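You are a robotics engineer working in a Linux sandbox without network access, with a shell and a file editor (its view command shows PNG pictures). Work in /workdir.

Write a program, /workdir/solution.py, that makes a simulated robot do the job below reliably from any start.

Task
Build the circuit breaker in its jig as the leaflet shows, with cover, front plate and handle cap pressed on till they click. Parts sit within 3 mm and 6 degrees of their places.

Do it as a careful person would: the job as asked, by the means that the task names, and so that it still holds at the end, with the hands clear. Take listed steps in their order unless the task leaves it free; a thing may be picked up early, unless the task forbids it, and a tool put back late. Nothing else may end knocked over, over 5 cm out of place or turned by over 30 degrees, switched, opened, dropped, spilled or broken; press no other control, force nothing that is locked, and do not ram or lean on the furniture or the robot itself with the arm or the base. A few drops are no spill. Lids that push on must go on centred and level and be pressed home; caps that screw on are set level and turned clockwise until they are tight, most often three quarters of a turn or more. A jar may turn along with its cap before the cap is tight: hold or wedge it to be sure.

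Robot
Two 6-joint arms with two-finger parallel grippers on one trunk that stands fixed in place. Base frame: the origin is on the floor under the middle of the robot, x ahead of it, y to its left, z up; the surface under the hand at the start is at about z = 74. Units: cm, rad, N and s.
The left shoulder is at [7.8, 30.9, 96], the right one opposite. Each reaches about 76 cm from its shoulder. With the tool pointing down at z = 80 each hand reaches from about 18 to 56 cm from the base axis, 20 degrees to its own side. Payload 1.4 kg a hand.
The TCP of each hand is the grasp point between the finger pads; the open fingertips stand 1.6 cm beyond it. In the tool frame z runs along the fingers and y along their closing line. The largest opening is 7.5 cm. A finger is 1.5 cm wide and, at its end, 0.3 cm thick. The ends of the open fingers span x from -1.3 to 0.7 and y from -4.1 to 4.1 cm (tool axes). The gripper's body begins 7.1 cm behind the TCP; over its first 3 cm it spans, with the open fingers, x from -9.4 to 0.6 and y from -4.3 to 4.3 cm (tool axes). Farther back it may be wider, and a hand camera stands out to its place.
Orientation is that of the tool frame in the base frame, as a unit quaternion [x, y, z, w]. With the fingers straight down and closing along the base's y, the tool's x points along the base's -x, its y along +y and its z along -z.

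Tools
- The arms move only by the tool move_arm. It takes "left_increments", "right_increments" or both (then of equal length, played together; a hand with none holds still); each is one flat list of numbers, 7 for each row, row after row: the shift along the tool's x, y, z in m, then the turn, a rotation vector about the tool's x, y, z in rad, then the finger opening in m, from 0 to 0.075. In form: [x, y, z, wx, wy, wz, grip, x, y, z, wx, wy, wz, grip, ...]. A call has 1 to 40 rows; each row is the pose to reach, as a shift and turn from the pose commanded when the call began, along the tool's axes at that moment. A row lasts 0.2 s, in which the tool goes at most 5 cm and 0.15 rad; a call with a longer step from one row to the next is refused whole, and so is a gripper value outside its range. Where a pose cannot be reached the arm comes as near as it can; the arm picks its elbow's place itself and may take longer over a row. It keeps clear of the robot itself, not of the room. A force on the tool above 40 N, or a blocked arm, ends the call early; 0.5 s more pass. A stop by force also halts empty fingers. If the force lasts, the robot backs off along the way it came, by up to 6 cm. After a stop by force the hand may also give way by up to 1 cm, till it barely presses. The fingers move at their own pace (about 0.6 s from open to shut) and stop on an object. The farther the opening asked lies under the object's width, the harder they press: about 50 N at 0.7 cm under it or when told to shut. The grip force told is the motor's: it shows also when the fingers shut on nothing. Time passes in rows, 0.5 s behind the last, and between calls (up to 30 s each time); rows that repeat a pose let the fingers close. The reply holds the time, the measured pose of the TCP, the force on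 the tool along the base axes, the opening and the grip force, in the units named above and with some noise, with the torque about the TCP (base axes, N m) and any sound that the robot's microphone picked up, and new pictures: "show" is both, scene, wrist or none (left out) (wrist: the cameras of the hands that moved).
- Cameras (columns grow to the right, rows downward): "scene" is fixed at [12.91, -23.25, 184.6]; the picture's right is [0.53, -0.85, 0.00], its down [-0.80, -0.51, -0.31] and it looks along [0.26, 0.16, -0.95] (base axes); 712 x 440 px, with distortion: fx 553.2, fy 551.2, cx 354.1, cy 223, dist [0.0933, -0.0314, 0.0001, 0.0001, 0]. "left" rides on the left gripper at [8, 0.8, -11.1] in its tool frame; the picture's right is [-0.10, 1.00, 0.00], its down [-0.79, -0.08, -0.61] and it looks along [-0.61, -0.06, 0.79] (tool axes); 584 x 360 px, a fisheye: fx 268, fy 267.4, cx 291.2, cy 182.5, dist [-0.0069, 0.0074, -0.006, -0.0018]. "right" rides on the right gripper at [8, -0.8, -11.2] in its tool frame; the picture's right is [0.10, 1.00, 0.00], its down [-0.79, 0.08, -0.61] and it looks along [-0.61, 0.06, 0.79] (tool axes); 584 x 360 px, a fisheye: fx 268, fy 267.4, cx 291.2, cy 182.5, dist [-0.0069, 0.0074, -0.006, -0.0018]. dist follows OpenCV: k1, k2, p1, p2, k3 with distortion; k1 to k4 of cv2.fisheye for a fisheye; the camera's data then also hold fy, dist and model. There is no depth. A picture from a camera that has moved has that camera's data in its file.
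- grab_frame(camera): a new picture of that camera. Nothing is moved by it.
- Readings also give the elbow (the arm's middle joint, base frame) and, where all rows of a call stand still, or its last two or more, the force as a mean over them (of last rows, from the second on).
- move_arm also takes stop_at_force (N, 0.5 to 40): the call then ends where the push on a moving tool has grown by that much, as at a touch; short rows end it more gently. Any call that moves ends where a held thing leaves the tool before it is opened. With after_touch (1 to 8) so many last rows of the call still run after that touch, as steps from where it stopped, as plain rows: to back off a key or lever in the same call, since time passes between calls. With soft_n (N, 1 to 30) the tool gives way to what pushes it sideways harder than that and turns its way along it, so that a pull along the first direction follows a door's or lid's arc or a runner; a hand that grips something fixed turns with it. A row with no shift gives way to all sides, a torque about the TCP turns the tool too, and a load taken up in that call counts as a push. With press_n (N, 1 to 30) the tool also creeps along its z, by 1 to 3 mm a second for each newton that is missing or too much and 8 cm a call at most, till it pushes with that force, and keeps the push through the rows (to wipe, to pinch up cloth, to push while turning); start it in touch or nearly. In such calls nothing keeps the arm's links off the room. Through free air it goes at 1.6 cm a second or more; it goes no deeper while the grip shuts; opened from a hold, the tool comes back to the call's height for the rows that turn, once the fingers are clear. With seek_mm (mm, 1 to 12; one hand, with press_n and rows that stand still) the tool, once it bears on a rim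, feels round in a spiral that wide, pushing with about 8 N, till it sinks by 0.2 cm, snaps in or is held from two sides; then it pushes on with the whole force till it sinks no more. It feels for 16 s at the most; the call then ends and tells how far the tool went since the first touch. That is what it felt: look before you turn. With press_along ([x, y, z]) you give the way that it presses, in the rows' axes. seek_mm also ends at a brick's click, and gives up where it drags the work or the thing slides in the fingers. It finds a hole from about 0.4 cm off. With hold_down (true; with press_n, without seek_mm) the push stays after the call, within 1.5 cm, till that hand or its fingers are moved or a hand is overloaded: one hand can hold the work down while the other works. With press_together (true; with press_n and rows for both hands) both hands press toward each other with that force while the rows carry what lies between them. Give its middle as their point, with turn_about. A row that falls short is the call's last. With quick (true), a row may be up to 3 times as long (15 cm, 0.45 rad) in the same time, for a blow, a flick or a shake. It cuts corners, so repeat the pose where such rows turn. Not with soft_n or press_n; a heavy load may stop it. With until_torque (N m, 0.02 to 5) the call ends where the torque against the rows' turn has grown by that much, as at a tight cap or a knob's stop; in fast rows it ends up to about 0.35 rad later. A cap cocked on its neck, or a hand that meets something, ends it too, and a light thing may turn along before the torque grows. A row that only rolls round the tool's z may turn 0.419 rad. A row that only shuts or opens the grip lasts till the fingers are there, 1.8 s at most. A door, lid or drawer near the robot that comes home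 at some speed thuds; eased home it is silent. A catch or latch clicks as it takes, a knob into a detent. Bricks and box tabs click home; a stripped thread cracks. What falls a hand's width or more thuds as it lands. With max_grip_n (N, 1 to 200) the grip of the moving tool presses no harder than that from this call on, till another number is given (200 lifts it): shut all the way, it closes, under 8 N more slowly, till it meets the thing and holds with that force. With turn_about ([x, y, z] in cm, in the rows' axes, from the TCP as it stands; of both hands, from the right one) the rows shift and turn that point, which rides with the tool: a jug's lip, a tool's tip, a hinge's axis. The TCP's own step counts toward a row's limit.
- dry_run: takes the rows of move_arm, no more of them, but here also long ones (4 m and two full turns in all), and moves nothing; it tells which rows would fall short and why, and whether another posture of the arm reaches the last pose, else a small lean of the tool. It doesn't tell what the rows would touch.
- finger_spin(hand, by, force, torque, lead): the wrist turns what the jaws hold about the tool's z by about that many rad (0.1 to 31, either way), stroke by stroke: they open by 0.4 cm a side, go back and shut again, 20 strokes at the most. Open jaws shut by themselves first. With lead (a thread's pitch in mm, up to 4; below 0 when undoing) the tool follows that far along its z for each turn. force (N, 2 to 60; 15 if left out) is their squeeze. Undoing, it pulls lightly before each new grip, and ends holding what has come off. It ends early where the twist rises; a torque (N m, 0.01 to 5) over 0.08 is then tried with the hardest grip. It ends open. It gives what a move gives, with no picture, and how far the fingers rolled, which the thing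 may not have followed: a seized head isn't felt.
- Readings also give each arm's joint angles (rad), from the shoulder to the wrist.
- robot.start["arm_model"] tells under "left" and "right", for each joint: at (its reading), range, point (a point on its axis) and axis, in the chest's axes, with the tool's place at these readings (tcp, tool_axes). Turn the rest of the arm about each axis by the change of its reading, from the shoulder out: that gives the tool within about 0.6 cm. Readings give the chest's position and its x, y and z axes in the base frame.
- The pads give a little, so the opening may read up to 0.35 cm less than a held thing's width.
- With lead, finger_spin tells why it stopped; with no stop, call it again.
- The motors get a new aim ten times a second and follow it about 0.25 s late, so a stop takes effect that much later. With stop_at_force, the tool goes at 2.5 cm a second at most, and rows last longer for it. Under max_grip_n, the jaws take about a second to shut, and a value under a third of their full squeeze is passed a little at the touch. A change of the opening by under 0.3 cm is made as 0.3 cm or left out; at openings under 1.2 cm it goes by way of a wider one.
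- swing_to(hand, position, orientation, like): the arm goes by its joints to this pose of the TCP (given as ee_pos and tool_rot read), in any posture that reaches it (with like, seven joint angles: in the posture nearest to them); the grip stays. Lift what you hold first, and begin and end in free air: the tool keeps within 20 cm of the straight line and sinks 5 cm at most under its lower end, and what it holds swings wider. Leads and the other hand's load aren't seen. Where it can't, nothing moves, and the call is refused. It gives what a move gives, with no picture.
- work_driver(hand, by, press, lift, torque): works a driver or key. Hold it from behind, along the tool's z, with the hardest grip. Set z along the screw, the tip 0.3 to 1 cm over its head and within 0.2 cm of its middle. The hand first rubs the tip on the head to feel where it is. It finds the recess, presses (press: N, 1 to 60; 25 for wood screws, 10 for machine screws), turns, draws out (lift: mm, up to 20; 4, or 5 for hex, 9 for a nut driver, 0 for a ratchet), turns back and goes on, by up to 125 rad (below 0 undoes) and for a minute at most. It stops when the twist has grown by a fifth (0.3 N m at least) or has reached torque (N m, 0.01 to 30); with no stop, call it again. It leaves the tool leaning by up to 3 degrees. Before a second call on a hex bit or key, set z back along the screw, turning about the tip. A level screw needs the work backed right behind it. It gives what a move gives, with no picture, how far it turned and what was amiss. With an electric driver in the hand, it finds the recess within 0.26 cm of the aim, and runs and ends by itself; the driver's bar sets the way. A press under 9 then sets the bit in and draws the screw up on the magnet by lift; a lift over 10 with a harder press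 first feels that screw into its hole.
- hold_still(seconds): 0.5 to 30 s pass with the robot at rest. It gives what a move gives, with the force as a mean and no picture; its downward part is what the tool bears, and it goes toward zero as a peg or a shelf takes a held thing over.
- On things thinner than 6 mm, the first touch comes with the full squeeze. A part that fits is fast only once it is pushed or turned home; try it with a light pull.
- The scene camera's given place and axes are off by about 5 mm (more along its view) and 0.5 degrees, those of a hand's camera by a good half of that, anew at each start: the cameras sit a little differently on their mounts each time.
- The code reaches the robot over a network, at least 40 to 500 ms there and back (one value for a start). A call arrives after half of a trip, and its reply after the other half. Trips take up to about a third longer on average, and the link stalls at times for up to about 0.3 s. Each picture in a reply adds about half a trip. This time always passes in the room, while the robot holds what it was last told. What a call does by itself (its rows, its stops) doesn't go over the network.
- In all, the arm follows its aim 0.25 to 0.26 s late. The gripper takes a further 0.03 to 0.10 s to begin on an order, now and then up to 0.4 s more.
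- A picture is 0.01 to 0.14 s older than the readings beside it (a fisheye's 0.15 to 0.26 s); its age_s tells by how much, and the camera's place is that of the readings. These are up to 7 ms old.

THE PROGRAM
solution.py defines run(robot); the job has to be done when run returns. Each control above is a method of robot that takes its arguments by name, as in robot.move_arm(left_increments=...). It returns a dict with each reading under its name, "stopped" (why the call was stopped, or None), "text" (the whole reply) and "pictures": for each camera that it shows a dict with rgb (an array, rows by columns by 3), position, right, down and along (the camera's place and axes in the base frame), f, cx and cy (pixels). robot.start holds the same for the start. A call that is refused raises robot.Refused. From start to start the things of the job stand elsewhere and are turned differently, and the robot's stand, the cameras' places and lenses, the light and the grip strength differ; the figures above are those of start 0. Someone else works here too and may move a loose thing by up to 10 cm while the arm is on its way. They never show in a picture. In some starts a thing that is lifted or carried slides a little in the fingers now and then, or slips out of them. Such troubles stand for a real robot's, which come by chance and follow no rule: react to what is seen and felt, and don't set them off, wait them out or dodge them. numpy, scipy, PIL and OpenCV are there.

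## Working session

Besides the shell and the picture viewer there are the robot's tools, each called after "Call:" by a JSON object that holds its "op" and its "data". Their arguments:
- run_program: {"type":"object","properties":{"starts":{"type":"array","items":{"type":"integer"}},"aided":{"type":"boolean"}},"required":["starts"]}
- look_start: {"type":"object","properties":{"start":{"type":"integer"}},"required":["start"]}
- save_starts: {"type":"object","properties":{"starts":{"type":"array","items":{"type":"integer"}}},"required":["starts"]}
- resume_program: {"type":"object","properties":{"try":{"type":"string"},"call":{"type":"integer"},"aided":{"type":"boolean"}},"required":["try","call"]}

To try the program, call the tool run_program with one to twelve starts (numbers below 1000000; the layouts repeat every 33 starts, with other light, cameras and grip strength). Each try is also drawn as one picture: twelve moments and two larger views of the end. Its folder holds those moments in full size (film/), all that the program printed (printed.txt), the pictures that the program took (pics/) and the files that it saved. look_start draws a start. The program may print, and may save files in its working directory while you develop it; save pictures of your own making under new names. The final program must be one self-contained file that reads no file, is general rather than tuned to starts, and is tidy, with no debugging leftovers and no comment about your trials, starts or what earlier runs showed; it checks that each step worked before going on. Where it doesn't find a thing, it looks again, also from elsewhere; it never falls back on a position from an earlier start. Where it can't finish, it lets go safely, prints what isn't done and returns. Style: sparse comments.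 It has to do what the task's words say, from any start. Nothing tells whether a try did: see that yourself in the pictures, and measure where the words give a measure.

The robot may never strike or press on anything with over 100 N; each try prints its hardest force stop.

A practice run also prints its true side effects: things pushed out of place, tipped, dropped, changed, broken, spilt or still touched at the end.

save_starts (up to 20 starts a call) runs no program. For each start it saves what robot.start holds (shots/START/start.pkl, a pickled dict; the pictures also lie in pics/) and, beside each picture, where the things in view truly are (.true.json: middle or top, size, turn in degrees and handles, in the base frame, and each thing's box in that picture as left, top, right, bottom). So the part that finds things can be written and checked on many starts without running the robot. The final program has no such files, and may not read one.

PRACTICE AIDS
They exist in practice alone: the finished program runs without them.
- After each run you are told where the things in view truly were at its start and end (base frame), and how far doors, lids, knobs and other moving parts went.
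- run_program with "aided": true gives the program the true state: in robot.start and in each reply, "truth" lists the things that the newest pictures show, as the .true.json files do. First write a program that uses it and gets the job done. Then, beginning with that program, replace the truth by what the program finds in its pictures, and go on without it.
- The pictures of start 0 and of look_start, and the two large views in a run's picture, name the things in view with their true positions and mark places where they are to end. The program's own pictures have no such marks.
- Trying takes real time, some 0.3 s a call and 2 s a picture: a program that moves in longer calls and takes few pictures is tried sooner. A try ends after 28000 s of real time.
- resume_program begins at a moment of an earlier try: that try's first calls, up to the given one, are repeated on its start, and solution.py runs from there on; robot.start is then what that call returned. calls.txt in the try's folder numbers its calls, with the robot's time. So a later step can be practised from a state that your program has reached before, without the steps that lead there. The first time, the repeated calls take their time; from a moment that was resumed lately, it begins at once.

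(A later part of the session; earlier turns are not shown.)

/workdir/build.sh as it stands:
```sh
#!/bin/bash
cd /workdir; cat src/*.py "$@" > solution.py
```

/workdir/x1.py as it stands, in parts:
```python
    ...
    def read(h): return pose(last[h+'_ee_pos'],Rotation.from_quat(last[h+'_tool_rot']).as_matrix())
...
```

```bash
cd /workdir && cat src/k_close.py src/l_work.py devlog.py
```

```text
# ---------------------------------------------------------------- close looks

def line_of_sight(view, fit):
    sight = apply(fit.place, fit.focus) - view.place[:3, 3]
    return sight / norm(sight)


def levelled(view, fit, like):
    """How far to move a fit along its line of sight to the height of `like`: a part's size tells its distance poorly."""
    sight = line_of_sight(view, fit)
    return sight * (apply(like, fit.focus) - apply(fit.place, fit.focus))[2] / sight[2]


def sight(world, view, thing, place, reach):
    """The thing near that place, as a close picture shows it: (score, place)."""
    shape, hidden = thing.kind.shape, world.scene(view, [thing])
    middle = pose(apply(place, shape.centre))
    poses = [middle @ turn(EZ, a) @ inv(middle) @ place for a in (0, -10, 10, -20, 20)]
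    likeness, guess = search(view, shape, poses, reach, hidden)[0]
    fit = Fit(view, [(shape, place)] + hidden, 0, (2, 2, 0.25, 0.004, 0.004, 0.3), (6, 4, 3, 2, 2, 2), guess=guess)
    say('   sight %.2f+%.2f' % (likeness, fit.score), (fit.place - place)[:3, 3], '%.1f' % heading(fit.place @ inv(place)))
    return likeness + fit.score, shifted(fit.place, levelled(view, fit, place))


def confirm(world, view, thing):
    """Corrects the place of a part from a close picture."""
    score, place = sight(world, view, thing, thing.place, 0.8 if thing.host else 1.5)
    if score < 1.0:
        raise Trouble('the %s is not where it was' % thing.kind.name, thing.middle)
    thing.local = inv(thing.host.place) @ place if thing.host else place


def intruder(world, view, point, radius):
    """Whether something that is not known stands near a point."""
    return any(norm((spot - point)[:2]) < radius for spot in blobs(world, [view]))


def lettering(view, kind, place):
    """How well the top of a part matches its label, read upright."""
    text, width = kind.label
    ink = cv2.putText(np.zeros((120, 300), np.uint8), text, (20, 90), cv2.FONT_HERSHEY_SIMPLEX, 3, 255, 13)
    x, y, w, h = cv2.boundingRect(ink)
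    ink = cv2.resize(ink[y:y + h, x:x + w], (int(width / 0.04), 15), interpolation=cv2.INTER_AREA)
    ink = cv2.GaussianBlur(np.pad(ink, 3).astype(np.float32), (0, 0), 1.2)
    x, y = np.meshgrid(np.arange(0.6, -0.61, -0.04), np.arange(1, -1.01, -0.04), indexing='ij')
    top = np.stack([x, y, 0 * x + kind.shape.hi[2]], -1)
    seen = view.sample(view.pixels(apply(place, top)).reshape(*x.shape, 2))[..., 0]
    return np.abs(cv2.matchTemplate(seen, ink, cv2.TM_CCOEFF_NORMED)).max()


def socket(world, view, thing, place):
    """Above 0 if the picture shows a socket in the foot of the cap so placed, below 0 if it shows none."""
    x, y = np.meshgrid(np.linspace(-0.2, 0.2, 3), [-0.25, 0, 0.25, -0.85, -0.75, 0.75, 0.85])
    points, eye = apply(place, np.stack([x, y, 0 * x], -1).reshape(-1, 3)), view.place[:3, 3]
    far = np.linalg.norm(points - eye, axis=1)
    rays = (points - eye) / far[:, None]
    if rays[4] @ place[:3, 2] < 0.3 or (cast(world.scene(view, [thing]), eye, rays)[0] < far).any():
        return 0
    red = view.sample(view.pixels(points)[None])[0, :, 0]
    return np.clip((0.8 - np.median(red[:9]) / np.median(red[9:])) * 8, -1.5, 1.5)


def examine(world, thing):
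    """Settles which way round a part stands that looks much the same when turned."""
    kind, evidence = thing.kind, np.zeros(len(thing.kind.twins))
    for arm, bearing in itertools.product(world.nearest_arms(thing.middle), (0, 90, -90, 45, -45)):
        for view in world.look(arm, thing.middle, 16, 0, 25 if kind is CAP else 10, bearing):
            if kind is TOGGLE:
                evidence += [8 * sight(world, view, thing, way, 1.5)[0] for way in thing.place @ kind.twins]
                continue
            confirm(world, view, thing)
            evidence += [10 * lettering(view, kind, way) if kind.label else socket(world, view, thing, way)
                         for way in thing.place @ kind.twins]
        say('   examine', kind.name, evidence)
        if np.diff(np.sort(evidence))[-1] > 1:
            break
    thing.local, thing.sure = thing.local @ kind.twins[evidence.argmax()], True


def look_again(world, spot):
    """Forgets the loose parts round a spot that are no longer there, and finds them anew."""
    spot, views = np.r_[spot[:2], TABLE], []
    for arm, (far, lean, bearing) in itertools.product(world.nearest_arms(spot), ((30, 0, 0), (26, 10, 60), (26, 10, -60))):
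        if len(views) < 3:
            views += world.look(arm, spot, far, 0, lean, bearing)
    for thing in world.loose():
        seeing = clearest(world, views, thing.middle, thing.kind.shape.radius, [thing])[:3]
        if seeing and norm(thing.middle - spot) < 18:
            score, fits = judge(world, thing, seeing, 1.0)
            say('   still there?', thing.kind.name, thing.middle, '%.2f' % score)
            if score < 1.0 or norm(thing.middle[:2] - spot[:2]) < 1:
                world.things.remove(thing)
    for fallen in (False, True):
        detect(world, views, fallen)
    say('   looked again; missing', [k.name for k in missing(world)])


def look_everywhere(world):
    """Looks over the whole table for what is missing, from other places each time."""
    views = [view for arm in world.arms for spot in SURVEY[arm.side]
             for view in world.look(arm, np.r_[spot + DICE.uniform(-5, 5, 2), TABLE], 28, DICE.uniform(-40, 40))]
    for fallen in (False, True):
        detect(world, views, fallen)
    say('   looked everywhere; missing', [k.name for k in missing(world)])


class Held(Thing):
    """A part in the fingers; its place is given in the tool's frame."""

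    def __init__(self, world, arm, thing, guess):
        super().__init__(thing.kind, guess)
        self.width, self.bias, view = arm.opening, np.zeros(3), arm.picture()
        fit = self.fit(world, view, (0.4, 0.05, 0.3, 0.003, 0.006, 0.006))
        shift = levelled(view, fit, thing.place)
        self.local, self.bias, self.score = inv(view.tool) @ shifted(fit.place, shift), shift @ view.tool[:3, :3], fit.score
        off = untwist(self.local @ inv(guess))
        say('   held %.2f' % fit.score, off[:3], np.degrees(off[3:]), 'bias %.2f' % self.bias[2])

    def fit(self, world, view, spread, guess=None):
        shapes = [(self.kind.shape, view.tool @ shifted(self.local, -self.bias))] + world.scene(view, [self])
        return Fit(view, shapes, 0, spread, (8, 6, 4, 3, 2, 2), view.tool, guess)

    def update(self, world, view):
        """Follows the part if it has slid in the fingers. Gives the line of sight to it."""
        shape, spread = self.kind.shape, (0.3, 0.03, 0.3, 0.003, 0.05, 0.006)
        fit = self.fit(world, view, spread)
        if fit.score < 0.8 * self.score:
            poses = [view.tool @ turn(EY, a) @ self.local for a in (0, -10, 10, -20, 20, -35, 35)]
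            others = [self.fit(world, view, (1, 0.03, 1, 0.003, 0.5, 0.006), guess)
                      for _, guess in search(view, shape, poses, 1.5, world.scene(view, [self]))[:3]]
            fit = max([fit] + [other for other in others if other.score > fit.score + 0.1], key=lambda f: f.score)
        sight, seen = line_of_sight(view, fit) @ view.tool[:3, :3], shifted(inv(view.tool) @ fit.place, self.bias)
        shifts = apply(seen, shape.marks) - apply(self.local, shape.marks)
        moved = (np.cross(shifts, sight) ** 2).sum(1).mean()
        trust, step = moved / (moved + 0.2 ** 2), apply(seen, fit.focus) - apply(self.local, fit.focus)
        off = untwist(seen @ inv(self.local))
        say('   hand %.2f' % fit.score, off[:3], np.degrees(off[3:]), 'moved %.2f' % np.sqrt(moved))
        if fit.score > 0.3:
            seen = shifted(seen, -(1 - trust) * sight * (step @ sight))
            self.local = self.local @ twist(untwist(inv(self.local) @ seen) * (0.5 + 0.5 * trust))
        return view.tool[:3, :3] @ sight


def find_seat(world, view, kind, goal):
    """Where the picture puts a place in the jig."""
    jig, reaches = world.jig, (6, 4, 3, 2, 2, 2)
    fit = Fit(view, [(JIG.shape, jig.place)] + world.scene(view, [jig]), 0, (0.3, 0.3, 0.2, 0.004, 0.004, 0.008), reaches,
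              pose((jig.place @ goal)[:3, 3]))
    place = fit.place if fit.score > 0.4 else jig.place
    off = untwist(inv(goal) @ inv(jig.place) @ fit.place @ goal)
    say('   jig %.2f %d' % (fit.score, fit.seen), off[:3], np.degrees(off[3:]))
    for host in world.all(kind.host):
        shapes = [(host.kind.shape, place @ host.local)] + world.scene(view, [host])
        fit = Fit(view, shapes, 0, (0.06, 0.06, 0.002, 0.0002, 0.0002, 0.01), reaches[2:])
        off = untwist(inv(place @ host.kind.seats[0]) @ fit.place)
        say('   host %.2f %d' % (fit.score, fit.seen), off[:3], np.degrees(off[3:]))
        place = (fit.place if fit.score > 0.4 else place @ host.local) @ inv(host.kind.seats[0])
    return place @ goal


def sits(world, view, thing):
    """Whether a part that was let go sits in its place."""
    seat, shape = find_seat(world, view, thing.kind, thing.local), thing.kind.shape
    fit = Fit(view, [(shape, seat)] + world.scene(view, [thing]), 0, (0.3, 0.3, 0.3, 0.05, 0.05, 0.05), (8, 6, 4, 3, 2, 2))
    place = shifted(fit.place, levelled(view, fit, seat))
    off = untwist(inv(seat) @ place)
    say('   sits %.2f' % fit.score, off[:3], np.degrees(off[3:]), 'by size %.2f' % (fit.place - place)[2, 3])
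    good = fit.score > 0.45 and norm(apply(place, fit.focus) - apply(seat, fit.focus)) < 0.3 and norm(off[3:]) < 0.09
    if good:
        thing.local = thing.local @ twist(np.clip(off, -0.12, 0.12) * (1, 1, 0, 0, 0, 1))
    return good


# ---------------------------------------------------------------- taking and putting down

def stand_off(world, plan):
    arm, tool, relief = plan.arm, plan.thing.place @ plan.grasp, world.relief()
    arm.grip = plan.opening
    top = shifted(tool, EZ * (relief.headroom(arm, tool) + 0.7))
    for back in (3, 1.5, 0):
        way = np.array([shifted(top, -tool[:3, 2] * s) for s in np.linspace(0, back, 4)])
        if arm.room(way).min() > 0 and relief.air(arm, way).min() > 0.5:
            break
    return way[-1]


def fetch(world, plan, wary):
    arm, thing = plan.arm, plan.thing
    near = stand_off(world, plan)
    world.travel(arm, shifted(near, EZ * 2), plan.opening)
    arm.rehearse(near)
    view = arm.picture()
    confirm(world, view, thing)
    if wary and intruder(world, view, thing.middle, 7):
        raise Trouble('something stands next to the %s' % thing.kind.name, thing.middle)
    tool = thing.place @ plan.grasp
    arm.stroke(tool, world.relief().headroom(arm, tool))
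    off = untwist(inv(tool) @ arm.tool)
    say('   at', off[:3], np.degrees(off[3:]), arm.force)
    if arm.tool[2, 3] > tool[2, 3] + 0.6:
        raise Trouble('the fingers do not get down round the %s' % thing.kind.name, thing.middle)
    arm.set_grip(0)
    say('   grip %.2f of %.2f' % (arm.opening, plan.width))
    if not max(plan.width - 0.4, plan.width / 3) < arm.opening < plan.span + 0.3:
        arm.set_grip(plan.opening)
        raise Trouble('the fingers missed the %s' % thing.kind.name, thing.middle)
    world.things.remove(thing)
    arm.held = Held(world, arm, thing, inv(plan.grasp @ twist(untwist(inv(tool) @ arm.tool) * (1, 0, 1, 0, 1, 0))))


def let_go(world, arm, place, host=None):
    """Opens the fingers as wide as there is room for and takes the hand up."""
    held, relief = arm.held, world.relief()
    arm.relax()
    least = min(relief.gap(arm.tool, held.width), 0) - 0.05
    spreads = list(itertools.takewhile(lambda s: relief.gap(arm.tool, held.width + s + 0.4) > least, np.arange(0.3, 2, 0.2)))
    world.things.append(Thing(held.kind, place, host, True))
    arm.held = None
    arm.set_grip(held.width + max(spreads + [0.6]))
    arm.slide(shifted(arm.tool, EZ * (world.relief().headroom(arm, arm.tool) + 1)), 1.2)
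    return world.things[-1]


def put_down(world, arm, goal, wary):
    held, kind = arm.held, arm.held.kind
    tool = goal @ inv(held.place)
    near = shifted(tool, EZ * (world.relief().headroom(arm, tool) + 2.5))
    world.travel(arm, shifted(near, EZ * 2))
    arm.rehearse(near)
    view = arm.picture()
    held.update(world, view)
    middle = apply(goal, kind.shape.centre)
    if wary and intruder(world, view, middle, kind.shape.radius + 3):
        raise Trouble('the spot for the %s is not free' % kind.name, middle)
    tool = goal @ inv(held.place)
    if arm.room(tool) < -0.1 or world.relief().gap(tool, held.width) < -0.3:
        tool = shifted(near, -EZ * (apply(near @ held.place, kind.shape.points)[:, 2].min() - TABLE))
    arm.stroke(shifted(tool, -EZ * 0.6), near[2, 3] - tool[2, 3] - 1)
    place, rest = arm.tool @ held.place, kind.rests[rest_of(kind, goal)]
    say('   down', (place - goal)[:3, 3], arm.force)
    if arm.tool[2, 3] > tool[2, 3] + 0.7:
        raise Trouble('the spot for the %s is not free' % kind.name, middle)
    level = turn(EZ, heading(place @ inv(rest))) @ rest
    let_go(world, arm, shifted(level, (apply(place, kind.balance) - apply(level, kind.balance)) * (1, 1, 0) + EZ * TABLE))


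def set_aside(world, arm):
    """Puts what the hand holds on a free spot of the table."""
    kind, relief = arm.held.kind, world.relief()
    rest = kind.rests[rest_of(kind, arm.tool @ arm.held.place)]
    goals = np.array([shifted(turn(EZ, a), spot) @ pose(-apply(rest, kind.shape.centre) * (1, 1, 0)) @ rest
                      for spot in free_spots(kind, relief) for a in range(0, 360, 15)])
    tools = goals @ inv(arm.held.place)
    cost = strain(arm, tools, 4) + np.linalg.norm(tools[:, :3, 3] - arm.tool[:3, 3], axis=1) / 30 + DICE.random(len(tools))
    put_down(world, arm, goals[np.argmin(cost + 9 * np.maximum(0.2 - relief.gap(tools, arm.opening + 1.5), 0))], False)


# ---------------------------------------------------------------- fitting a part in

class Doubt:
    """How far a part may truly be from where it is believed to be, narrowed down by where it comes to rest."""

    SPOTS = np.array(list(itertools.product(np.arange(-0.48, 0.5, 0.04), repeat=2)))

    def __init__(self, gates, sight, bottom):
        self.gates, self.bottom, self.weights = gates, bottom, np.ones(3000)
        self.errors = DICE.standard_t(4, (3000, 3)) * 0.05 + DICE.standard_t(3, (3000, 1)) * 0.1 * sight

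    def passing(self, xy, play, blur):
        off = np.abs(xy[..., None, :] + self.errors[:, :2])
        return 0.9 / (1 + np.exp(np.minimum((off - play) / blur, 30))).prod(-1)

    def aim(self):
        return self.SPOTS[np.argmax(self.passing(self.SPOTS, self.gates[:, 1:].min(0), 0.03) @ self.weights)]

    def through(self, rest):
        """Takes in where the part came to rest; gives the chance that it has passed all its guides."""
        z, free, held_up = rest[2] + self.errors[:, 2], 1, 0.003
        for level, *play in self.gates:
            passes = self.passing(rest[:2], play, 0.02)
            held_up, free = held_up + free * (1 - passes) * np.exp(-0.5 * ((z - level) / 0.1) ** 2), free * passes
        down = free * np.exp(-0.5 * ((z - np.clip(z, *self.bottom)) / 0.1) ** 2)
        self.weights, chance = self.weights * (held_up + down), self.weights @ down
        return chance / self.weights.sum()


def insert(world, plan):
    arm, held, kind, relief = plan.arm, plan.arm.held, plan.thing.kind, world.relief()
    seat = world.jig.place @ plan.goal
    clear = max(relief.headroom(arm, seat @ inv(held.place)), kind.gates[0, 0] + 0.6)
    near = shifted(seat @ inv(held.place), EZ * (clear + 0.3))
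    world.travel(arm, shifted(near, EZ * 2))
    arm.rehearse(near)
    doubt, nudge = None, np.zeros(2)
    for attempt in range(24):
        if attempt % 3 == 1 or not doubt:
            view = arm.picture()
            sight, seen = held.update(world, view), find_seat(world, view, kind, plan.goal)
            seat = seat @ twist(untwist(inv(seat) @ seen) / 2) if doubt else seen
            tool = world.jig.place @ plan.goal @ inv(held.place)
            drop = max(0.1 - relief.gap(tool, held.width + 0.5), 0)
            if drop > kind.drop + 0.25 or arm.room(tool) < -0.1:
                raise Trouble('the %s sits badly in the fingers' % kind.name)
            bottom = (-9 if drop else 0, max(drop, 0.3 * kind.clicks))
            doubt = doubt or Doubt(kind.gates, sight @ seat[:3, :3], bottom)
        aim, above, floor = doubt.aim(), None, drop - 0.3 if drop > 0.3 else -9
        for level in (*kind.gates[:, 0], 0):
            z = max(level - 0.9, floor)
            tool = seat @ pose((*(aim + nudge), z)) @ inv(held.place)
            heard = arm.stroke(tool, clear - z) if above is None else arm.lower(tool, above - z)
            off, above = untwist(inv(seat) @ arm.tool @ held.place), z
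            say('   peck', aim, off[:3], np.degrees(off[3:]), '%.2f' % z, arm.force, 'click' in heard)
            if off[2] > z + 0.5 or z == floor:
                break
        chance = doubt.through(off[:3])
        say('   through %.2f drop %.2f' % (chance, drop))
        if chance > 0.9 and (not kind.clicks or 'click' in heard + arm.press(apply(seat, kind.shape.centre), 30)):
            break
        nudge += np.clip(aim - off[:2], -0.15, 0.15) / 2
    else:
        raise Trouble('the %s does not go in' % kind.name)
    say('   end', untwist(inv(seat) @ arm.tool @ held.place)[:3])
    thing = let_go(world, arm, plan.goal, world.jig)
    if not sits(world, arm.picture(), thing):
        say('   DOES NOT SIT')


def filled(world, kind, seat):
    return any(t.host is world.jig and norm(t.middle - apply(world.jig.place @ seat, kind.shape.centre)) < 1 for t in world.all(kind))


def install(world, kind, seat):
    """Brings a part of this kind to its seat, by way of other spots on the table where need be."""
    troubles = []
    for _ in range(14):
        mark(world, (kind.name, len(troubles)))
        try:
            for arm in world.arms:
                if arm.held:
                    set_aside(world, arm)
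            things = [t for t in world.all(kind) if t.host is not world.jig]
            if not things:
                look_everywhere(world)
                raise Trouble('no %s is to be seen' % kind.name)
            for thing in things:
                if not thing.sure:
                    examine(world, thing)
            plan = plan_move(world, things, seat)
            say(kind.name, seat[:3, 3], describe(world, plan))
            fetch(world, plan, not troubles)
            if plan.drop is None:
                put_down(world, plan.arm, plan.goal, not troubles)
            else:
                return insert(world, plan)
        except Trouble as trouble:
            say('TROUBLE', trouble)
            troubles.append(trouble)
            if len(troubles) > 4:
                raise
            if trouble.spot is not None:
                look_again(world, trouble.spot)
    raise Trouble('the %s cannot be brought to its place' % kind.name)


def build(world):
    for kind in ORDER:
        for seat in kind.seats:
            if not filled(world, kind, seat):
                install(world, kind, seat)


def run(robot):
    world = World(robot)
    try:
        take_stock(world)
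        build(world)
        print('The circuit breaker is built.')
    except Trouble as trouble:
        print('Not done:', trouble)
    for arm in world.arms:
        world.park(arm)


import pickle, time, traceback, sys, os
np.set_printoptions(precision=2,suppress=True,linewidth=170)
LINES=[]
def say(*a):
    LINES.append('%d '%(len(TAP.log) if 'TAP' in globals() else 0)+' '.join(map(str,a)))
    if a[0] in('TROUBLE','   DOES NOT SIT') and not globals().get('LOUD'): print(LINES[-1])
    if globals().get('LOUD'): print(LINES[-1])
def describe(w,p):
    g=p.grasp;a=p.thing.place@g;b=(w.all(JIG)[0].place@p.goal if p.drop is not None else p.goal)@g
    return '%s %s %s%s%.0f/%.0f%s=%.1f'%(p.thing.kind.name[:4],p.thing.middle[:2].round(),p.arm.side[0].upper(),'xy'[int(abs(g[1,1])>.5)],tilt(a@DOWN),tilt(b@DOWN),'>%s'%p.goal[:2,3].round() if p.drop is None else 'd%.1f'%p.drop if p.drop>0 else '',p.cost)
class Tap:
    def __init__(s, robot): s.r=robot;s.start=robot.start;s.Refused=robot.Refused;s.log=[];s.extra={};s.marks={}
    def __getattr__(s, name):
        def call(**kw):
            r=getattr(s.r,name)(**kw);s.log.append((name,kw,dict(r)));return r
        return call
    def dump(s):
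        pickle.dump(dict(start=dict(s.start),log=s.log,extra=s.extra,marks=s.marks),open('log.pkl','wb'));open('say.txt','w').write('\n'.join(LINES)+'\n')
def freeze(w):
    things=list({id(t):t for t in w.things+[s.thing for s in w.sightings]+[t.host for t in w.things if t.host]}.values())
    ix=lambda t:[id(x) for x in things].index(id(t))
    return dict(things=[(t.kind.name,t.local.copy(),ix(t.host) if t.host else None,t in w.things,{k:v for k,v in vars(t).items() if k not in('kind','local','host')}) for t in things],
        arms=[{k:(v if k!='held' or not v else (v.kind.name,{k:x for k,x in vars(v).items() if k!='kind'})) for k,v in vars(a).items() if k not in('robot','chain')} for a in w.arms],
        sightings=[(w.arms.index(s.arm),ix(s.thing),{k:v for k,v in vars(s).items() if k not in('arm','thing')}) for s in w.sightings],
        more={k:v for k,v in vars(w).items() if k not in('arms','things','sightings')})
def thaw(w,d):
    K={k.name:k for k in globals().values() if isinstance(k,Kind) and k is not FULL_RACK}
    T=[Thing(K[n],l) for n,l,*_ in d['things']]
    for t,(_,_,h,_,m) in zip(T,d['things']): t.host=None if h is None else T[h];vars(t).update(m)
    w.things=[t for t,x in zip(T,d['things']) if x[3]];w.sightings=[]
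    for a,v in zip(w.arms,d['arms']):
        vars(a).update(v)
        if a.held: n,m=a.held;a.held=Held.__new__(Held);vars(a.held).update(m);a.held.kind=K[n]
    for a,t,v in d['sightings']:
        s=Sighting.__new__(Sighting);vars(s).update(v);s.arm,s.thing=w.arms[a],T[t];w.sightings.append(s)
    vars(w).update(d['more']);return w
def mark(w,tag):
    say('MARK',*tag)
    if 'TAP' in globals(): TAP.marks[len(TAP.log)]=(tag,pickle.loads(pickle.dumps(freeze(w))))
if 'run' in globals():
  _run=run
  def run(robot):
    global TAP
    TAP=Tap(robot);t0=time.time();c0=time.process_time()
    if robot.start.get('time_s',9)>1:
        f,n=open('/workdir/resume.txt').read().split();n=int(n)
        d=pickle.load(open('/workdir/runs/%s/log.pkl'%f,'rb'));print('resumed',f,n)
        TAP.start=d['start'];TAP.log=d['log'][:n];TAP.marks={k:v for k,v in d['marks'].items() if k<=n}
        globals()['take_stock']=lambda w:thaw(w,d['marks'][n][1])
    try: _run(TAP)
    except Exception: traceback.print_exc(limit=-3,file=sys.stdout)
    print('calls',len(TAP.log),'pictures',sum(n=='grab_frame' for n,_,_ in TAP.log),'real',round(time.time()-t0),'cpu',round(time.process_time()-c0))
    TAP.dump()
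```

```bash
cd /workdir && cat dev.py ed.py t6.py; ls; ls runs
```

```text
import pickle,sys,os,glob,json,time
for f in sorted(glob.glob('/workdir/src/*.py')): exec(compile(open(f).read(),f,'exec'))
exec(compile(open('/workdir/devlog.py').read(),'devlog.py','exec'));LOUD=True
np.set_printoptions(precision=3,suppress=True,linewidth=170)
def load(run): return pickle.load(open(glob.glob(f'/workdir/runs/{run:03d}_*/log.pkl')[0],'rb'))
def pic(l): return list(l['pictures'].values())[0]
def start(i): return pickle.load(open(f'/workdir/shots/{i}/start.pkl','rb'))
def save(name,im): cv2.imwrite(f'/workdir/v/{name}.png',np.clip(im,0,255).astype(np.uint8)[...,::-1])
def grid(ims,n):
    ims=list(ims)
    while len(ims)%n: ims.append(np.zeros_like(ims[0]))
    return np.vstack([np.hstack(ims[k:k+n]) for k in range(0,len(ims),n)])
def overlay(view,things,ks=None,c=None,w=160,size=460,gamma=.75,text='',reach=2):
    ks=range(len(things)) if ks is None else ks
    if c is None: c=view.pixels(apply(things[ks[0]][1],things[ks[0]][0].centre))[0]
    s=size/w;o=np.array(c)-w/2
    M=np.array([[s,0,-o[0]*s],[0,s,-o[1]*s]])
    im=cv2.warpAffine(view.rgb,M,(size,size),flags=cv2.INTER_CUBIC)
    im=np.ascontiguousarray((np.clip(im/255,0,1)**gamma*255).astype(np.uint8))
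    for k in ks:
        if not len(things[k][0].marks): continue
        ol=Outline(view,things,k);off,wt,_=ol.measure(things[k][1],reach)
        uv=(view.pixels(apply(things[k][1],ol.marks))-o)*s
        for u,f,ww in zip(uv,off,wt):
            cv2.circle(im,(int(u[0]*16),int(u[1]*16)),16,(255,0,255) if ww==0 or abs(f)>1 else (0,255,255),-1,cv2.LINE_AA,4)
    cv2.putText(im,str(text),(3,14),0,.5,(255,255,0),1)
    return im
def plot(series,w=320,h=240,title='',line=True):
    im=np.full((h,w,3),255,np.uint8);X=np.concatenate([np.asarray(s[0],float) for s in series]);Y=np.concatenate([np.asarray(s[1],float) for s in series])
    x0,x1,y0,y1=X.min(),X.max()+1e-9,Y.min(),Y.max()+1e-9
    f=lambda x,y:(int(35+(x-x0)/(x1-x0)*(w-45)),int(h-20-(y-y0)/(y1-y0)*(h-40)))
    if y0<0<y1: cv2.line(im,f(x0,0),f(x1,0),(190,190,190))
    if x0<0<x1: cv2.line(im,f(0,y0),f(0,y1),(190,190,190))
    for (x,y),c in zip(series,[(0,0,220),(220,0,0),(0,150,0),(200,120,0),(150,0,150),(0,0,0)]*5):
        p=[f(a,b) for a,b in zip(x,y)]
        for a,b in zip(p,p[1:]):
            if line: cv2.line(im,a,b,tuple((k+400)//3 for k in c),1,cv2.LINE_AA)
        for a in p: cv2.circle(im,a,2,c,-1)
    for t,p in ((f'{y1:.3g}',(0,22)),(f'{y0:.3g}',(0,h-20)),(f'{x0:.3g}',(30,h-4)),(f'{x1:.3g}',(w-40,h-4)),(title,(60,12))): cv2.putText(im,t,p,0,.4,(0,0,0))
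    return im
def runlog(run,s=None): return pickle.load(open(glob.glob(f'/workdir/runs/{run:03d}_start{s if s is not None else "*"}/log.pkl')[0],'rb'))
class Replay:
    class Refused(Exception): pass
    def __init__(s,d): s.start=d['start'];s.log=d['log'];s.n=0
    def __getattr__(s,name):
        def call(**kw):
            if s.n>=len(s.log): raise SystemExit('log ends')
            n,k,r=s.log[s.n];s.n+=1
            assert n==name,(s.n,n,name)
            return r
        return call
def truth(s):
    T={}
    for c in ('scene','left','right'):
        j=json.load(open(f'/workdir/shots/{s%33}/pics/000_{c}.true.json'));j=j if isinstance(j,list) else j.get('things',j)
        for t in j: T[(t['name'],tuple(t['centre']))]=t
    return list(T.values())
def surveyed(f,fn=None):
    d=pickle.load(open(f+'/log.pkl','rb'));G=[r for n,k,r in d['log'] if n=='grab_frame']
    class R:
        start=d['start']
        def grab_frame(s,camera): return G.pop(0)
    w=World(R());w.look=lambda arm,*a:[arm.picture()] if G and arm.side in G[0]['pictures'] else []
    return w,(fn or survey)(w)
class Resume(Replay):
    def __init__(s,d,n): Replay.__init__(s,d);s.n=n
def at(run,s,n):
    """world as of the last mark at or before call n, with a replaying robot"""
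    d=runlog(run,s);m=max(k for k in d['marks'] if k<=n);r=Resume(d,m);w=thaw(World(r),d['marks'][m][1]);return w,r,d['marks'][m][0]
def sub(f,a,b,n=1):
    f='/workdir/'+(f if '.' in f else __import__('glob').glob('/workdir/src/%s_*.py'%f)[0][9:])
    s=open(f).read();assert a in s,(f,a);open(f,'w').write(s.replace(a,b) if n==0 else s.replace(a,b,n))
def between(f,a,b,new):
    f='/workdir/'+(f if '.' in f else __import__('glob').glob('/workdir/src/%s_*.py'%f)[0][9:])
    s=open(f).read();i=s.index(a);j=s.index(b,i+1) if b else len(s);open(f,'w').write(s[:i]+new+s[j:])
from dev import *
KINDS={k.name:k for k in ORDER+[JIG,RACK,LEAFLET]}
class R0:
    def __init__(s,n): s.start=start(n)
def stocked(n):
    w=World(R0(n));d=pickle.load(open(f'stock/{n}.pkl','rb'))
    w.things=[Thing(KINDS[k],p) for k,p in d['things']]
    for t in w.all(BARRIER): t.host=w.all(RACK)[0];t.local=inv(t.host.place)@t.local
    for a,(e,m) in zip(w.arms,d['arms']): a.errors,a.mount=e,m
    return w
def show(w,p):
    if not np.isfinite(p.cost): return 'NONE@%s/%d'%(p.thing.middle[:2].round(),heading(p.thing.place))
    g=p.grasp;a=p.thing.place@g;b=(w.all(JIG)[0].place@p.goal if p.drop is not None else p.goal)@g
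    return '%s%s%.0f/%.0f%s=%.1f'%(p.arm.side[0].upper(),'xy'[int(abs(g[1,1])>.5)],tilt(a@DOWN),tilt(b@DOWN),'>'+'~'*int(p.span>p.width)+p.thing.kind.name[:2] if p.drop is None else 'd%.1f'%p.drop if p.drop>0 else '',p.cost)
def settled(k,t):
    r=k.rests[rest_of(k,t)];return shifted(turn(EZ,heading(t@inv(r)))@r,(t[0,3],t[1,3],74))
def dry(w,kinds=ORDER):
    jig=w.all(JIG)[0];out=[]
    for kind in kinds:
        o=[]
        for seat in kind.seats:
            for _ in range(5):
                loose=[t for t in w.all(kind) if t.host is not jig]
                if not loose: break
                try: p=plan_move(w,loose,seat)
                except Trouble as e: o.append(str(e));p=Plan(np.inf,loose[0])
                o.append(show(w,p));w.things.remove(p.thing)
                if p.drop is None and np.isfinite(p.cost): w.things.append(Thing(p.thing.kind,settled(p.thing.kind,p.goal)))
                else: w.things.append(Thing(kind,seat,jig));break
        out.append(kind.name[:4]+' '+' '.join(o))
    return out
def one(n):
    w=stocked(n);t0=time.time();o=dry(w);print(n,w.all(JIG)[0].middle[:2].round(),round(time.time()-t0),'s',' | '.join(o));sys.stdout.flush()
if __name__=='__main__':
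    from multiprocessing import Pool
    Pool(2).map(one,[int(a) for a in sys.argv[1:]] or [int(f[6:-4]) for f in sorted(glob.glob('stock/*.pkl'))],1)
an1.py
ba.py
build.sh
cal37.pkl
crops.py
dev.py
devlog.py
ed.py
fake.py
fit2.py
fit3.py
fit4.py
fit5.py
fit6.py
fit7.py
fit_finger.pkl
fitfinger.py
fitpart.py
fk2.py
fkfit.py
fuse1.py
fuse2.py
geo.py
jigm.py
old
partm.py
pics
runs
shots
sight.pkl
slam0.py
solution.py
src
start0
stats1.py
stock
t1.py
t10.py
t11.py
t12.py
t13.py
t14.py
t15.py
t16.py
t17.py
t18.py
t2.py
t3.py
t4.py
t5.py
t6.py
t7.py
t8.py
t9.py
tones.py
v
x1.py
x2.py
x3.py
x4.py
x5.py
xlib.py
002_start1
004_start0
005_start0
006_start0
007_start37
008_start37
009_start37
010_start13
010_start2
010_start31
011_start15
011_start20
011_start23
011_start26
011_start32
011_start5
011_start7
011_start9
012_start15
012_start26
013_start15
013_start26
014_start15
014_start26
014_start5
014_start7
```

```bash
cd /workdir && ./build.sh devlog.py && python -m pyflakes solution.py 2>&1 | head; python -c "
import ast,builtins,symtable
src=open('solution.py').read()
st=symtable.symtable(src,'s','exec')
top={s.get_name() for s in st.get_symbols() if s.is_assigned() or s.is_imported() or s.is_namespace()}
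def walk(t):
    for s in t.get_symbols():
        if s.is_global() and s.is_referenced() and s.get_name() not in top and not hasattr(builtins,s.get_name()): print(t.get_name(),s.get_name())
    for c in t.get_children(): walk(c)
walk(st)
"; cat fake.py | head -60
```

```text
python3.13: No module named pyflakes
say TAP
mark TAP
run TAP
from dev import *
SLIDING*=0
class Fake:
    class Refused(Exception): pass
    def __init__(s,n):
        s.start=start(n);s.r={k:v for k,v in s.start.items() if k!='pictures'};s.n=0
        s.T={h:pose(s.r[h+'_ee_pos'],Rotation.from_quat(s.r[h+'_tool_rot']).as_matrix()) for h in('left','right')}
        s.M={h:inv(s.T[h])@View(s.start['pictures'][h]).told for h in s.T}
    def move_arm(s,**kw):
        for h in s.T:
            if h+'_increments' in kw:
                R=np.reshape(kw[h+'_increments'],(-1,7));assert len(R)<=40;P=np.eye(4)
                for r in R:
                    Q=pose(r[:3]*100,rot(r[3:6]));d=untwist(inv(P)@Q);P=Q;assert norm(d[:3])<5 and norm(d[3:])<.15,d
                s.T[h]=s.T[h]@Q;s.r[h+'_ee_pos']=s.T[h][:3,3];s.r[h+'_tool_rot']=Rotation.from_matrix(s.T[h][:3,:3]).as_quat();s.r[h+'_opening']=r[6]*100
                print(h,len(R),s.T[h][:3,3],round(tilt(s.T[h])))
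        s.r['stopped']=None;return s.r
    def grab_frame(s,camera):
        p=dict(s.start['pictures'][camera]);C=s.T[camera]@s.M[camera];p.update(position=C[:3,3],right=C[:3,0],down=C[:3,1],along=C[:3,2]);return dict(pictures={camera:p})
if __name__=='__main__':
  for n in (0,13):
    w=World(Fake(n));w.things.append(Thing(JIG,pose((55,-20,74)) if n else pose((40,-5,74))))
    sight_jig.__code__=(lambda *a:None).__code__
    survey(w)
```

Call:
{"op": "run_program", "data": {"starts": [15,26,5,7]}}

```text
start 15: the program ran to its end; ended at 1060 s after 431 calls; force stops 0; side effects: none; picture: runs/015_start15/film.png
truly, at the start (base frame, cm): fixed contact middle [39.4, 1.5, 75.7], turned -110.0 degrees; splitter pack middle [52.7, -4.3, 76.0], turned -162.0 degrees; trip unit middle [41.4, -47.7, 76.2], turned 64.0 degrees; fixed contact middle [45.8, 28.0, 75.7], turned -145.0 degrees; splitter pack middle [64.9, 6.0, 76.0], turned 57.0 degrees; trip unit middle [54.9, -19.3, 76.2], turned -50.0 degrees; fixed contact middle [52.5, 9.0, 75.7], turned 155.0 degrees; splitter pack middle [28.4, -6.5, 76.0], turned -158.0 degrees; trip unit middle [47.1, -29.9, 76.2], turned -77.0 degrees; contact crossbar middle [28.2, 2.2, 75.3], turned -146.0 degrees; toggle mechanism middle [46.8, -0.4, 77.8], turned 162.0 degrees; alarm switch middle [54.7, -27.1, 75.1], turned 32.0 degrees; shunt release middle [38.0, -57.6, 75.1], turned -155.0 degrees; phase barrier middle [36.1, 19.0, 77.3], turned 0.0 degrees; phase barrier middle [38.7, 19.0, 77.3], turned 0.0 degrees; phase barrier middle [41.3, 19.0, 77.3], turned 0.0 degrees
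truly, at the end (base frame, cm): fixed contact middle [45.2, -15.0, 77.0], turned -90.0 degrees; splitter pack middle [52.7, -4.3, 76.0], turned -162.0 degrees; trip unit middle [41.4, -47.7, 76.2], turned 64.0 degrees; fixed contact middle [45.2, -18.5, 77.0], turned -90.0 degrees; trip unit middle [54.9, -19.3, 76.2], turned -50.0 degrees; fixed contact middle [45.2, -11.6, 77.0], turned -90.0 degrees; splitter pack middle [44.7, -15.0, 77.8], turned -90.0 degrees; trip unit middle [47.1, -29.9, 76.2], turned -77.0 degrees; contact crossbar middle [28.2, 2.2, 75.3], turned -146.0 degrees; toggle mechanism middle [46.8, -0.4, 77.8], turned 162.0 degrees; alarm switch middle [54.7, -27.1, 75.1], turned 32.0 degrees; shunt release middle [38.0, -57.6, 75.1], turned -155.0 degrees; phase barrier middle [36.1, 19.0, 77.3], turned 0.0 degrees; phase barrier middle [38.7, 19.0, 77.3], turned 0.0 degrees; phase barrier middle [41.3, 19.0, 77.3], turned 0.0 degrees; phase barrier middle [43.9, 19.0, 77.3], turned 0.0 degrees
99 TROUBLE the fixed contact does not go in
170 TROUBLE the fixed contact does not go in
232 TROUBLE the fixed contact slipped out of the fingers
328 TROUBLE the fixed contact does not go in
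390 TROUBLE the fingers do not get down round the splitter pack
400 TROUBLE the fingers do not get down round the splitter pack
410 TROUBLE the fingers do not get down round the splitter pack
420 TROUBLE the fingers do not get down round the splitter pack
430 TROUBLE the fingers do not get down round the splitter pack
Not done: the fingers do not get down round the splitter pack
calls 431 pictures 102 real 1384 cpu 102

start 26: the program ran to its end; ended at 944 s after 406 calls; force stops 0; side effects: mccb case was pushed out of place; mccb cover is still touched; picture: runs/015_start26/film.png
truly, at the start (base frame, cm): fixed contact middle [43.0, 1.6, 75.7], turned -83.0 degrees; splitter pack middle [43.6, -25.3, 76.0], turned -141.0 degrees; trip unit middle [51.9, -22.1, 76.2], turned -95.0 degrees; fixed contact middle [39.8, 8.8, 75.7], turned 19.0 degrees; splitter pack middle [45.6, 6.7, 76.0], turned 169.0 degrees; trip unit middle [43.8, -33.1, 76.2], turned 44.0 degrees; fixed contact middle [25.5, -12.3, 75.7], turned -149.0 degrees; splitter pack middle [52.7, 8.9, 76.0], turned -17.0 degrees; trip unit middle [32.6, -54.3, 76.2], turned 172.0 degrees; contact crossbar middle [29.8, 5.7, 75.3], turned -23.0 degrees; toggle mechanism middle [36.8, 32.5, 77.8], turned -116.0 degrees; alarm switch middle [39.6, -49.1, 75.1], turned -170.0 degrees; shunt release middle [52.6, -45.2, 75.1], turned 95.0 degrees; phase barrier middle [36.1, 24.0, 77.3], turned 0.0 degrees; phase barrier middle [38.7, 24.0, 77.3], turned 0.0 degrees; phase barrier middle [41.3, 24.0, 77.3], turned 0.0 degrees
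truly, at the end (base frame, cm): fixed contact middle [34.9, 5.7, 76.6], turned 134.0 degrees; splitter pack middle [35.2, 5.9, 77.4], turned 134.0 degrees; trip unit middle [44.8, 10.6, 77.8], turned 135.0 degrees; fixed contact middle [32.5, 8.1, 76.7], turned 135.0 degrees; splitter pack middle [32.8, 8.4, 77.6], turned 135.0 degrees; trip unit middle [40.1, 15.4, 78.0], turned 135.0 degrees; fixed contact middle [37.3, 3.2, 76.5], turned 134.0 degrees; splitter pack middle [37.6, 3.6, 77.3], turned 135.0 degrees; trip unit middle [42.4, 13.0, 77.9], turned 134.0 degrees; contact crossbar middle [37.4, 8.1, 77.4], turned 135.0 degrees; toggle mechanism middle [38.7, 9.3, 79.1], turned 135.0 degrees; alarm switch middle [39.6, -49.1, 75.1], turned -170.0 degrees; shunt release middle [52.6, -45.2, 75.1], turned 95.0 degrees; phase barrier middle [36.1, 24.0, 77.3], turned 0.0 degrees; phase barrier middle [38.7, 24.0, 77.3], turned 0.0 degrees; phase barrier middle [41.3, 24.0, 77.3], turned 0.0 degrees
86 TROUBLE the fingers do not get down round the fixed contact
103 TROUBLE the fixed contact sits badly in the fingers
182    DOES NOT SIT
274 TROUBLE something stands next to the toggle mechanism
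291 TROUBLE the toggle mechanism sits badly in the fingers
307 TROUBLE the toggle mechanism sits badly in the fingers
399 TROUBLE the cover does not go in
405 TROUBLE the spot for the cover is not free
Traceback (most recent call last):
  File "solution.py", line 1802, in install
    set_aside(world, arm)
    ~~~~~~~~~^^^^^^^^^^^^
  File "solution.py", line 1717, in set_aside
    put_down(world, arm, goals[np.argmin(cost + 9 * np.maximum(0.2 - relief.gap(tools, arm.opening + 1.5), 0))], False)
    ~~~~~~~~^^^^^^^^^^^^^^^^^^^^^^^^^^^^^^^^^^^^^^^^^^^^^^^^^^^^^^^^^^^^^^^^^^^^^^^^^^^^^^^^^^^^^^^^^^^^^^^^^^^^^^^^^^^
  File "solution.py", line 1704, in put_down
    raise Trouble('the spot for the %s is not free' % kind.name, middle)
<run_path>.Trouble: the spot for the cover is not free

During handling of the above exception, another exception occurred:

Traceback (most recent call last):
  File "solution.py", line 1860, in call
    r=getattr(s.r,name)(**kw);s.log.append((name,kw,dict(r)));return r
Refused: row 1 steps farther than a row can; nothing moved
calls 405 pictures 103 real 1441 cpu 85

start 5: the program ran to its end; ended at 1070 s after 422 calls; force stops 0; side effects: mccb case was pushed out of place; mccb cover is still touched; mccb trip2 does not stay where it was left; picture: runs/015_start5/film.png
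truly, at the start (base frame, cm): fixed contact middle [55.6, 3.2, 75.7], turned 94.0 degrees; splitter pack middle [25.0, 1.9, 76.0], turned 19.0 degrees; trip unit middle [58.6, -49.0, 76.2], turned -96.0 degrees; fixed contact middle [57.5, 13.9, 75.7], turned -93.0 degrees; splitter pack middle [46.6, 7.1, 76.0], turned -41.0 degrees; trip unit middle [26.3, -22.9, 76.2], turned -112.0 degrees; fixed contact middle [54.4, -9.2, 75.7], turned 9.0 degrees; splitter pack middle [51.6, 23.9, 76.0], turned 168.0 degrees; trip unit middle [55.2, -22.5, 76.2], turned 63.0 degrees; contact crossbar middle [32.7, -4.1, 75.3], turned 81.0 degrees; toggle mechanism middle [27.8, 20.3, 77.8], turned 0.0 degrees; alarm switch middle [52.2, -32.8, 75.1], turned 55.0 degrees; shunt release middle [51.3, -43.7, 75.1], turned 25.0 degrees; phase barrier middle [36.1, 14.0, 77.3], turned 0.0 degrees; phase barrier middle [38.7, 14.0, 77.3], turned 0.0 degrees; phase barrier middle [41.3, 14.0, 77.3], turned 0.0 degrees
truly, at the end (base frame, cm): fixed contact middle [41.9, -6.2, 76.4], turned 166.0 degrees; splitter pack middle [38.7, -4.8, 77.1], turned 166.0 degrees; trip unit middle [37.9, 5.8, 76.8], turned 167.0 degrees; fixed contact middle [35.3, -4.5, 76.2], turned 166.0 degrees; splitter pack middle [42.0, -5.6, 77.2], turned 166.0 degrees; trip unit middle [41.2, 5.0, 76.8], turned 166.0 degrees; fixed contact middle [38.6, -5.3, 76.3], turned 166.0 degrees; splitter pack middle [35.4, -4.0, 77.0], turned 166.0 degrees; trip unit middle [44.5, 4.2, 76.9], turned 166.0 degrees; contact crossbar middle [39.5, -1.9, 76.8], turned 166.0 degrees; toggle mechanism middle [39.9, 0.0, 78.4], turned 166.0 degrees; alarm switch middle [52.2, -32.8, 75.1], turned 55.0 degrees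; shunt release middle [51.3, -43.7, 75.1], turned 25.0 degrees; phase barrier middle [36.1, 14.0, 77.3], turned 0.0 degrees; phase barrier middle [38.7, 14.0, 77.3], turned 0.0 degrees; phase barrier middle [41.3, 14.0, 77.3], turned 0.0 degrees
277 TROUBLE something stands next to the toggle mechanism
293 TROUBLE the fingers do not get down round the toggle mechanism
310 TROUBLE the toggle mechanism slipped out of the fingers
415 TROUBLE the cover does not go in
421 TROUBLE the spot for the cover is not free
Traceback (most recent call last):
  File "solution.py", line 1802, in install
    set_aside(world, arm)
    ~~~~~~~~~^^^^^^^^^^^^
  File "solution.py", line 1717, in set_aside
    put_down(world, arm, goals[np.argmin(cost + 9 * np.maximum(0.2 - relief.gap(tools, arm.opening + 1.5), 0))], False)
    ~~~~~~~~^^^^^^^^^^^^^^^^^^^^^^^^^^^^^^^^^^^^^^^^^^^^^^^^^^^^^^^^^^^^^^^^^^^^^^^^^^^^^^^^^^^^^^^^^^^^^^^^^^^^^^^^^^^
  File "solution.py", line 1704, in put_down
    raise Trouble('the spot for the %s is not free' % kind.name, middle)
<run_path>.Trouble: the spot for the cover is not free

During handling of the above exception, another exception occurred:

Traceback (most recent call last):
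  File "solution.py", line 1860, in call
    r=getattr(s.r,name)(**kw);s.log.append((name,kw,dict(r)));return r
Refused: row 1 steps farther than a row can; nothing moved
calls 421 pictures 108 real 1544 cpu 85

start 7: the program ran to its end; ended at 405 s after 166 calls; force stops 1, the hardest at 40 N; side effects: mccb contact0 is still touched; picture: runs/015_start7/film.png
truly, at the start (base frame, cm): fixed contact middle [56.2, 13.1, 75.7], turned -123.0 degrees; splitter pack middle [65.7, 14.7, 76.0], turned -61.0 degrees; trip unit middle [58.8, -25.5, 76.2], turned 126.0 degrees; fixed contact middle [42.1, 14.3, 75.7], turned -28.0 degrees; splitter pack middle [28.2, 16.5, 76.0], turned -98.0 degrees; trip unit middle [50.8, -34.3, 76.2], turned 126.0 degrees; fixed contact middle [64.7, 29.4, 75.7], turned -180.0 degrees; splitter pack middle [46.5, 5.4, 76.0], turned -163.0 degrees; trip unit middle [49.4, -23.8, 76.2], turned -105.0 degrees; contact crossbar middle [29.9, -4.9, 75.3], turned -111.0 degrees; toggle mechanism middle [61.6, -5.3, 77.8], turned -30.0 degrees; alarm switch middle [59.7, -11.8, 75.1], turned -27.0 degrees; shunt release middle [52.3, -45.0, 75.1], turned -73.0 degrees; phase barrier middle [41.1, 24.0, 77.3], turned 0.0 degrees; phase barrier middle [43.7, 24.0, 77.3], turned 0.0 degrees; phase barrier middle [46.3, 24.0, 77.3], turned 0.0 degrees
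truly, at the end (base frame, cm): fixed contact middle [23.4, -54.5, 96.6], turned 122.0 degrees; splitter pack middle [65.7, 14.7, 76.0], turned -61.0 degrees; trip unit middle [58.8, -25.5, 76.2], turned 126.0 degrees; fixed contact middle [50.2, -10.1, 77.0], turned -90.0 degrees; splitter pack middle [28.2, 16.5, 76.0], turned -98.0 degrees; trip unit middle [50.8, -34.3, 76.2], turned 126.0 degrees; fixed contact middle [64.7, 29.4, 75.7], turned -180.0 degrees; splitter pack middle [46.5, 5.4, 76.0], turned -163.0 degrees; trip unit middle [49.4, -23.8, 76.2], turned -105.0 degrees; contact crossbar middle [29.9, -4.9, 75.3], turned -111.0 degrees; toggle mechanism middle [61.6, -5.3, 77.8], turned -30.0 degrees; alarm switch middle [59.7, -11.8, 75.1], turned -27.0 degrees; shunt release middle [52.3, -45.0, 75.1], turned -73.0 degrees; phase barrier middle [41.1, 24.0, 77.3], turned 0.0 degrees; phase barrier middle [43.7, 24.0, 77.3], turned 0.0 degrees; phase barrier middle [46.3, 24.0, 77.3], turned 0.0 degrees
101 TROUBLE the fixed contact sits badly in the fingers
117 TROUBLE the fixed contact sits badly in the fingers
133 TROUBLE the fixed contact sits badly in the fingers
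149 TROUBLE the fixed contact sits badly in the fingers
165 TROUBLE the fixed contact sits badly in the fingers
Not done: the fixed contact sits badly in the fingers
calls 166 pictures 47 real 583 cpu 54
```

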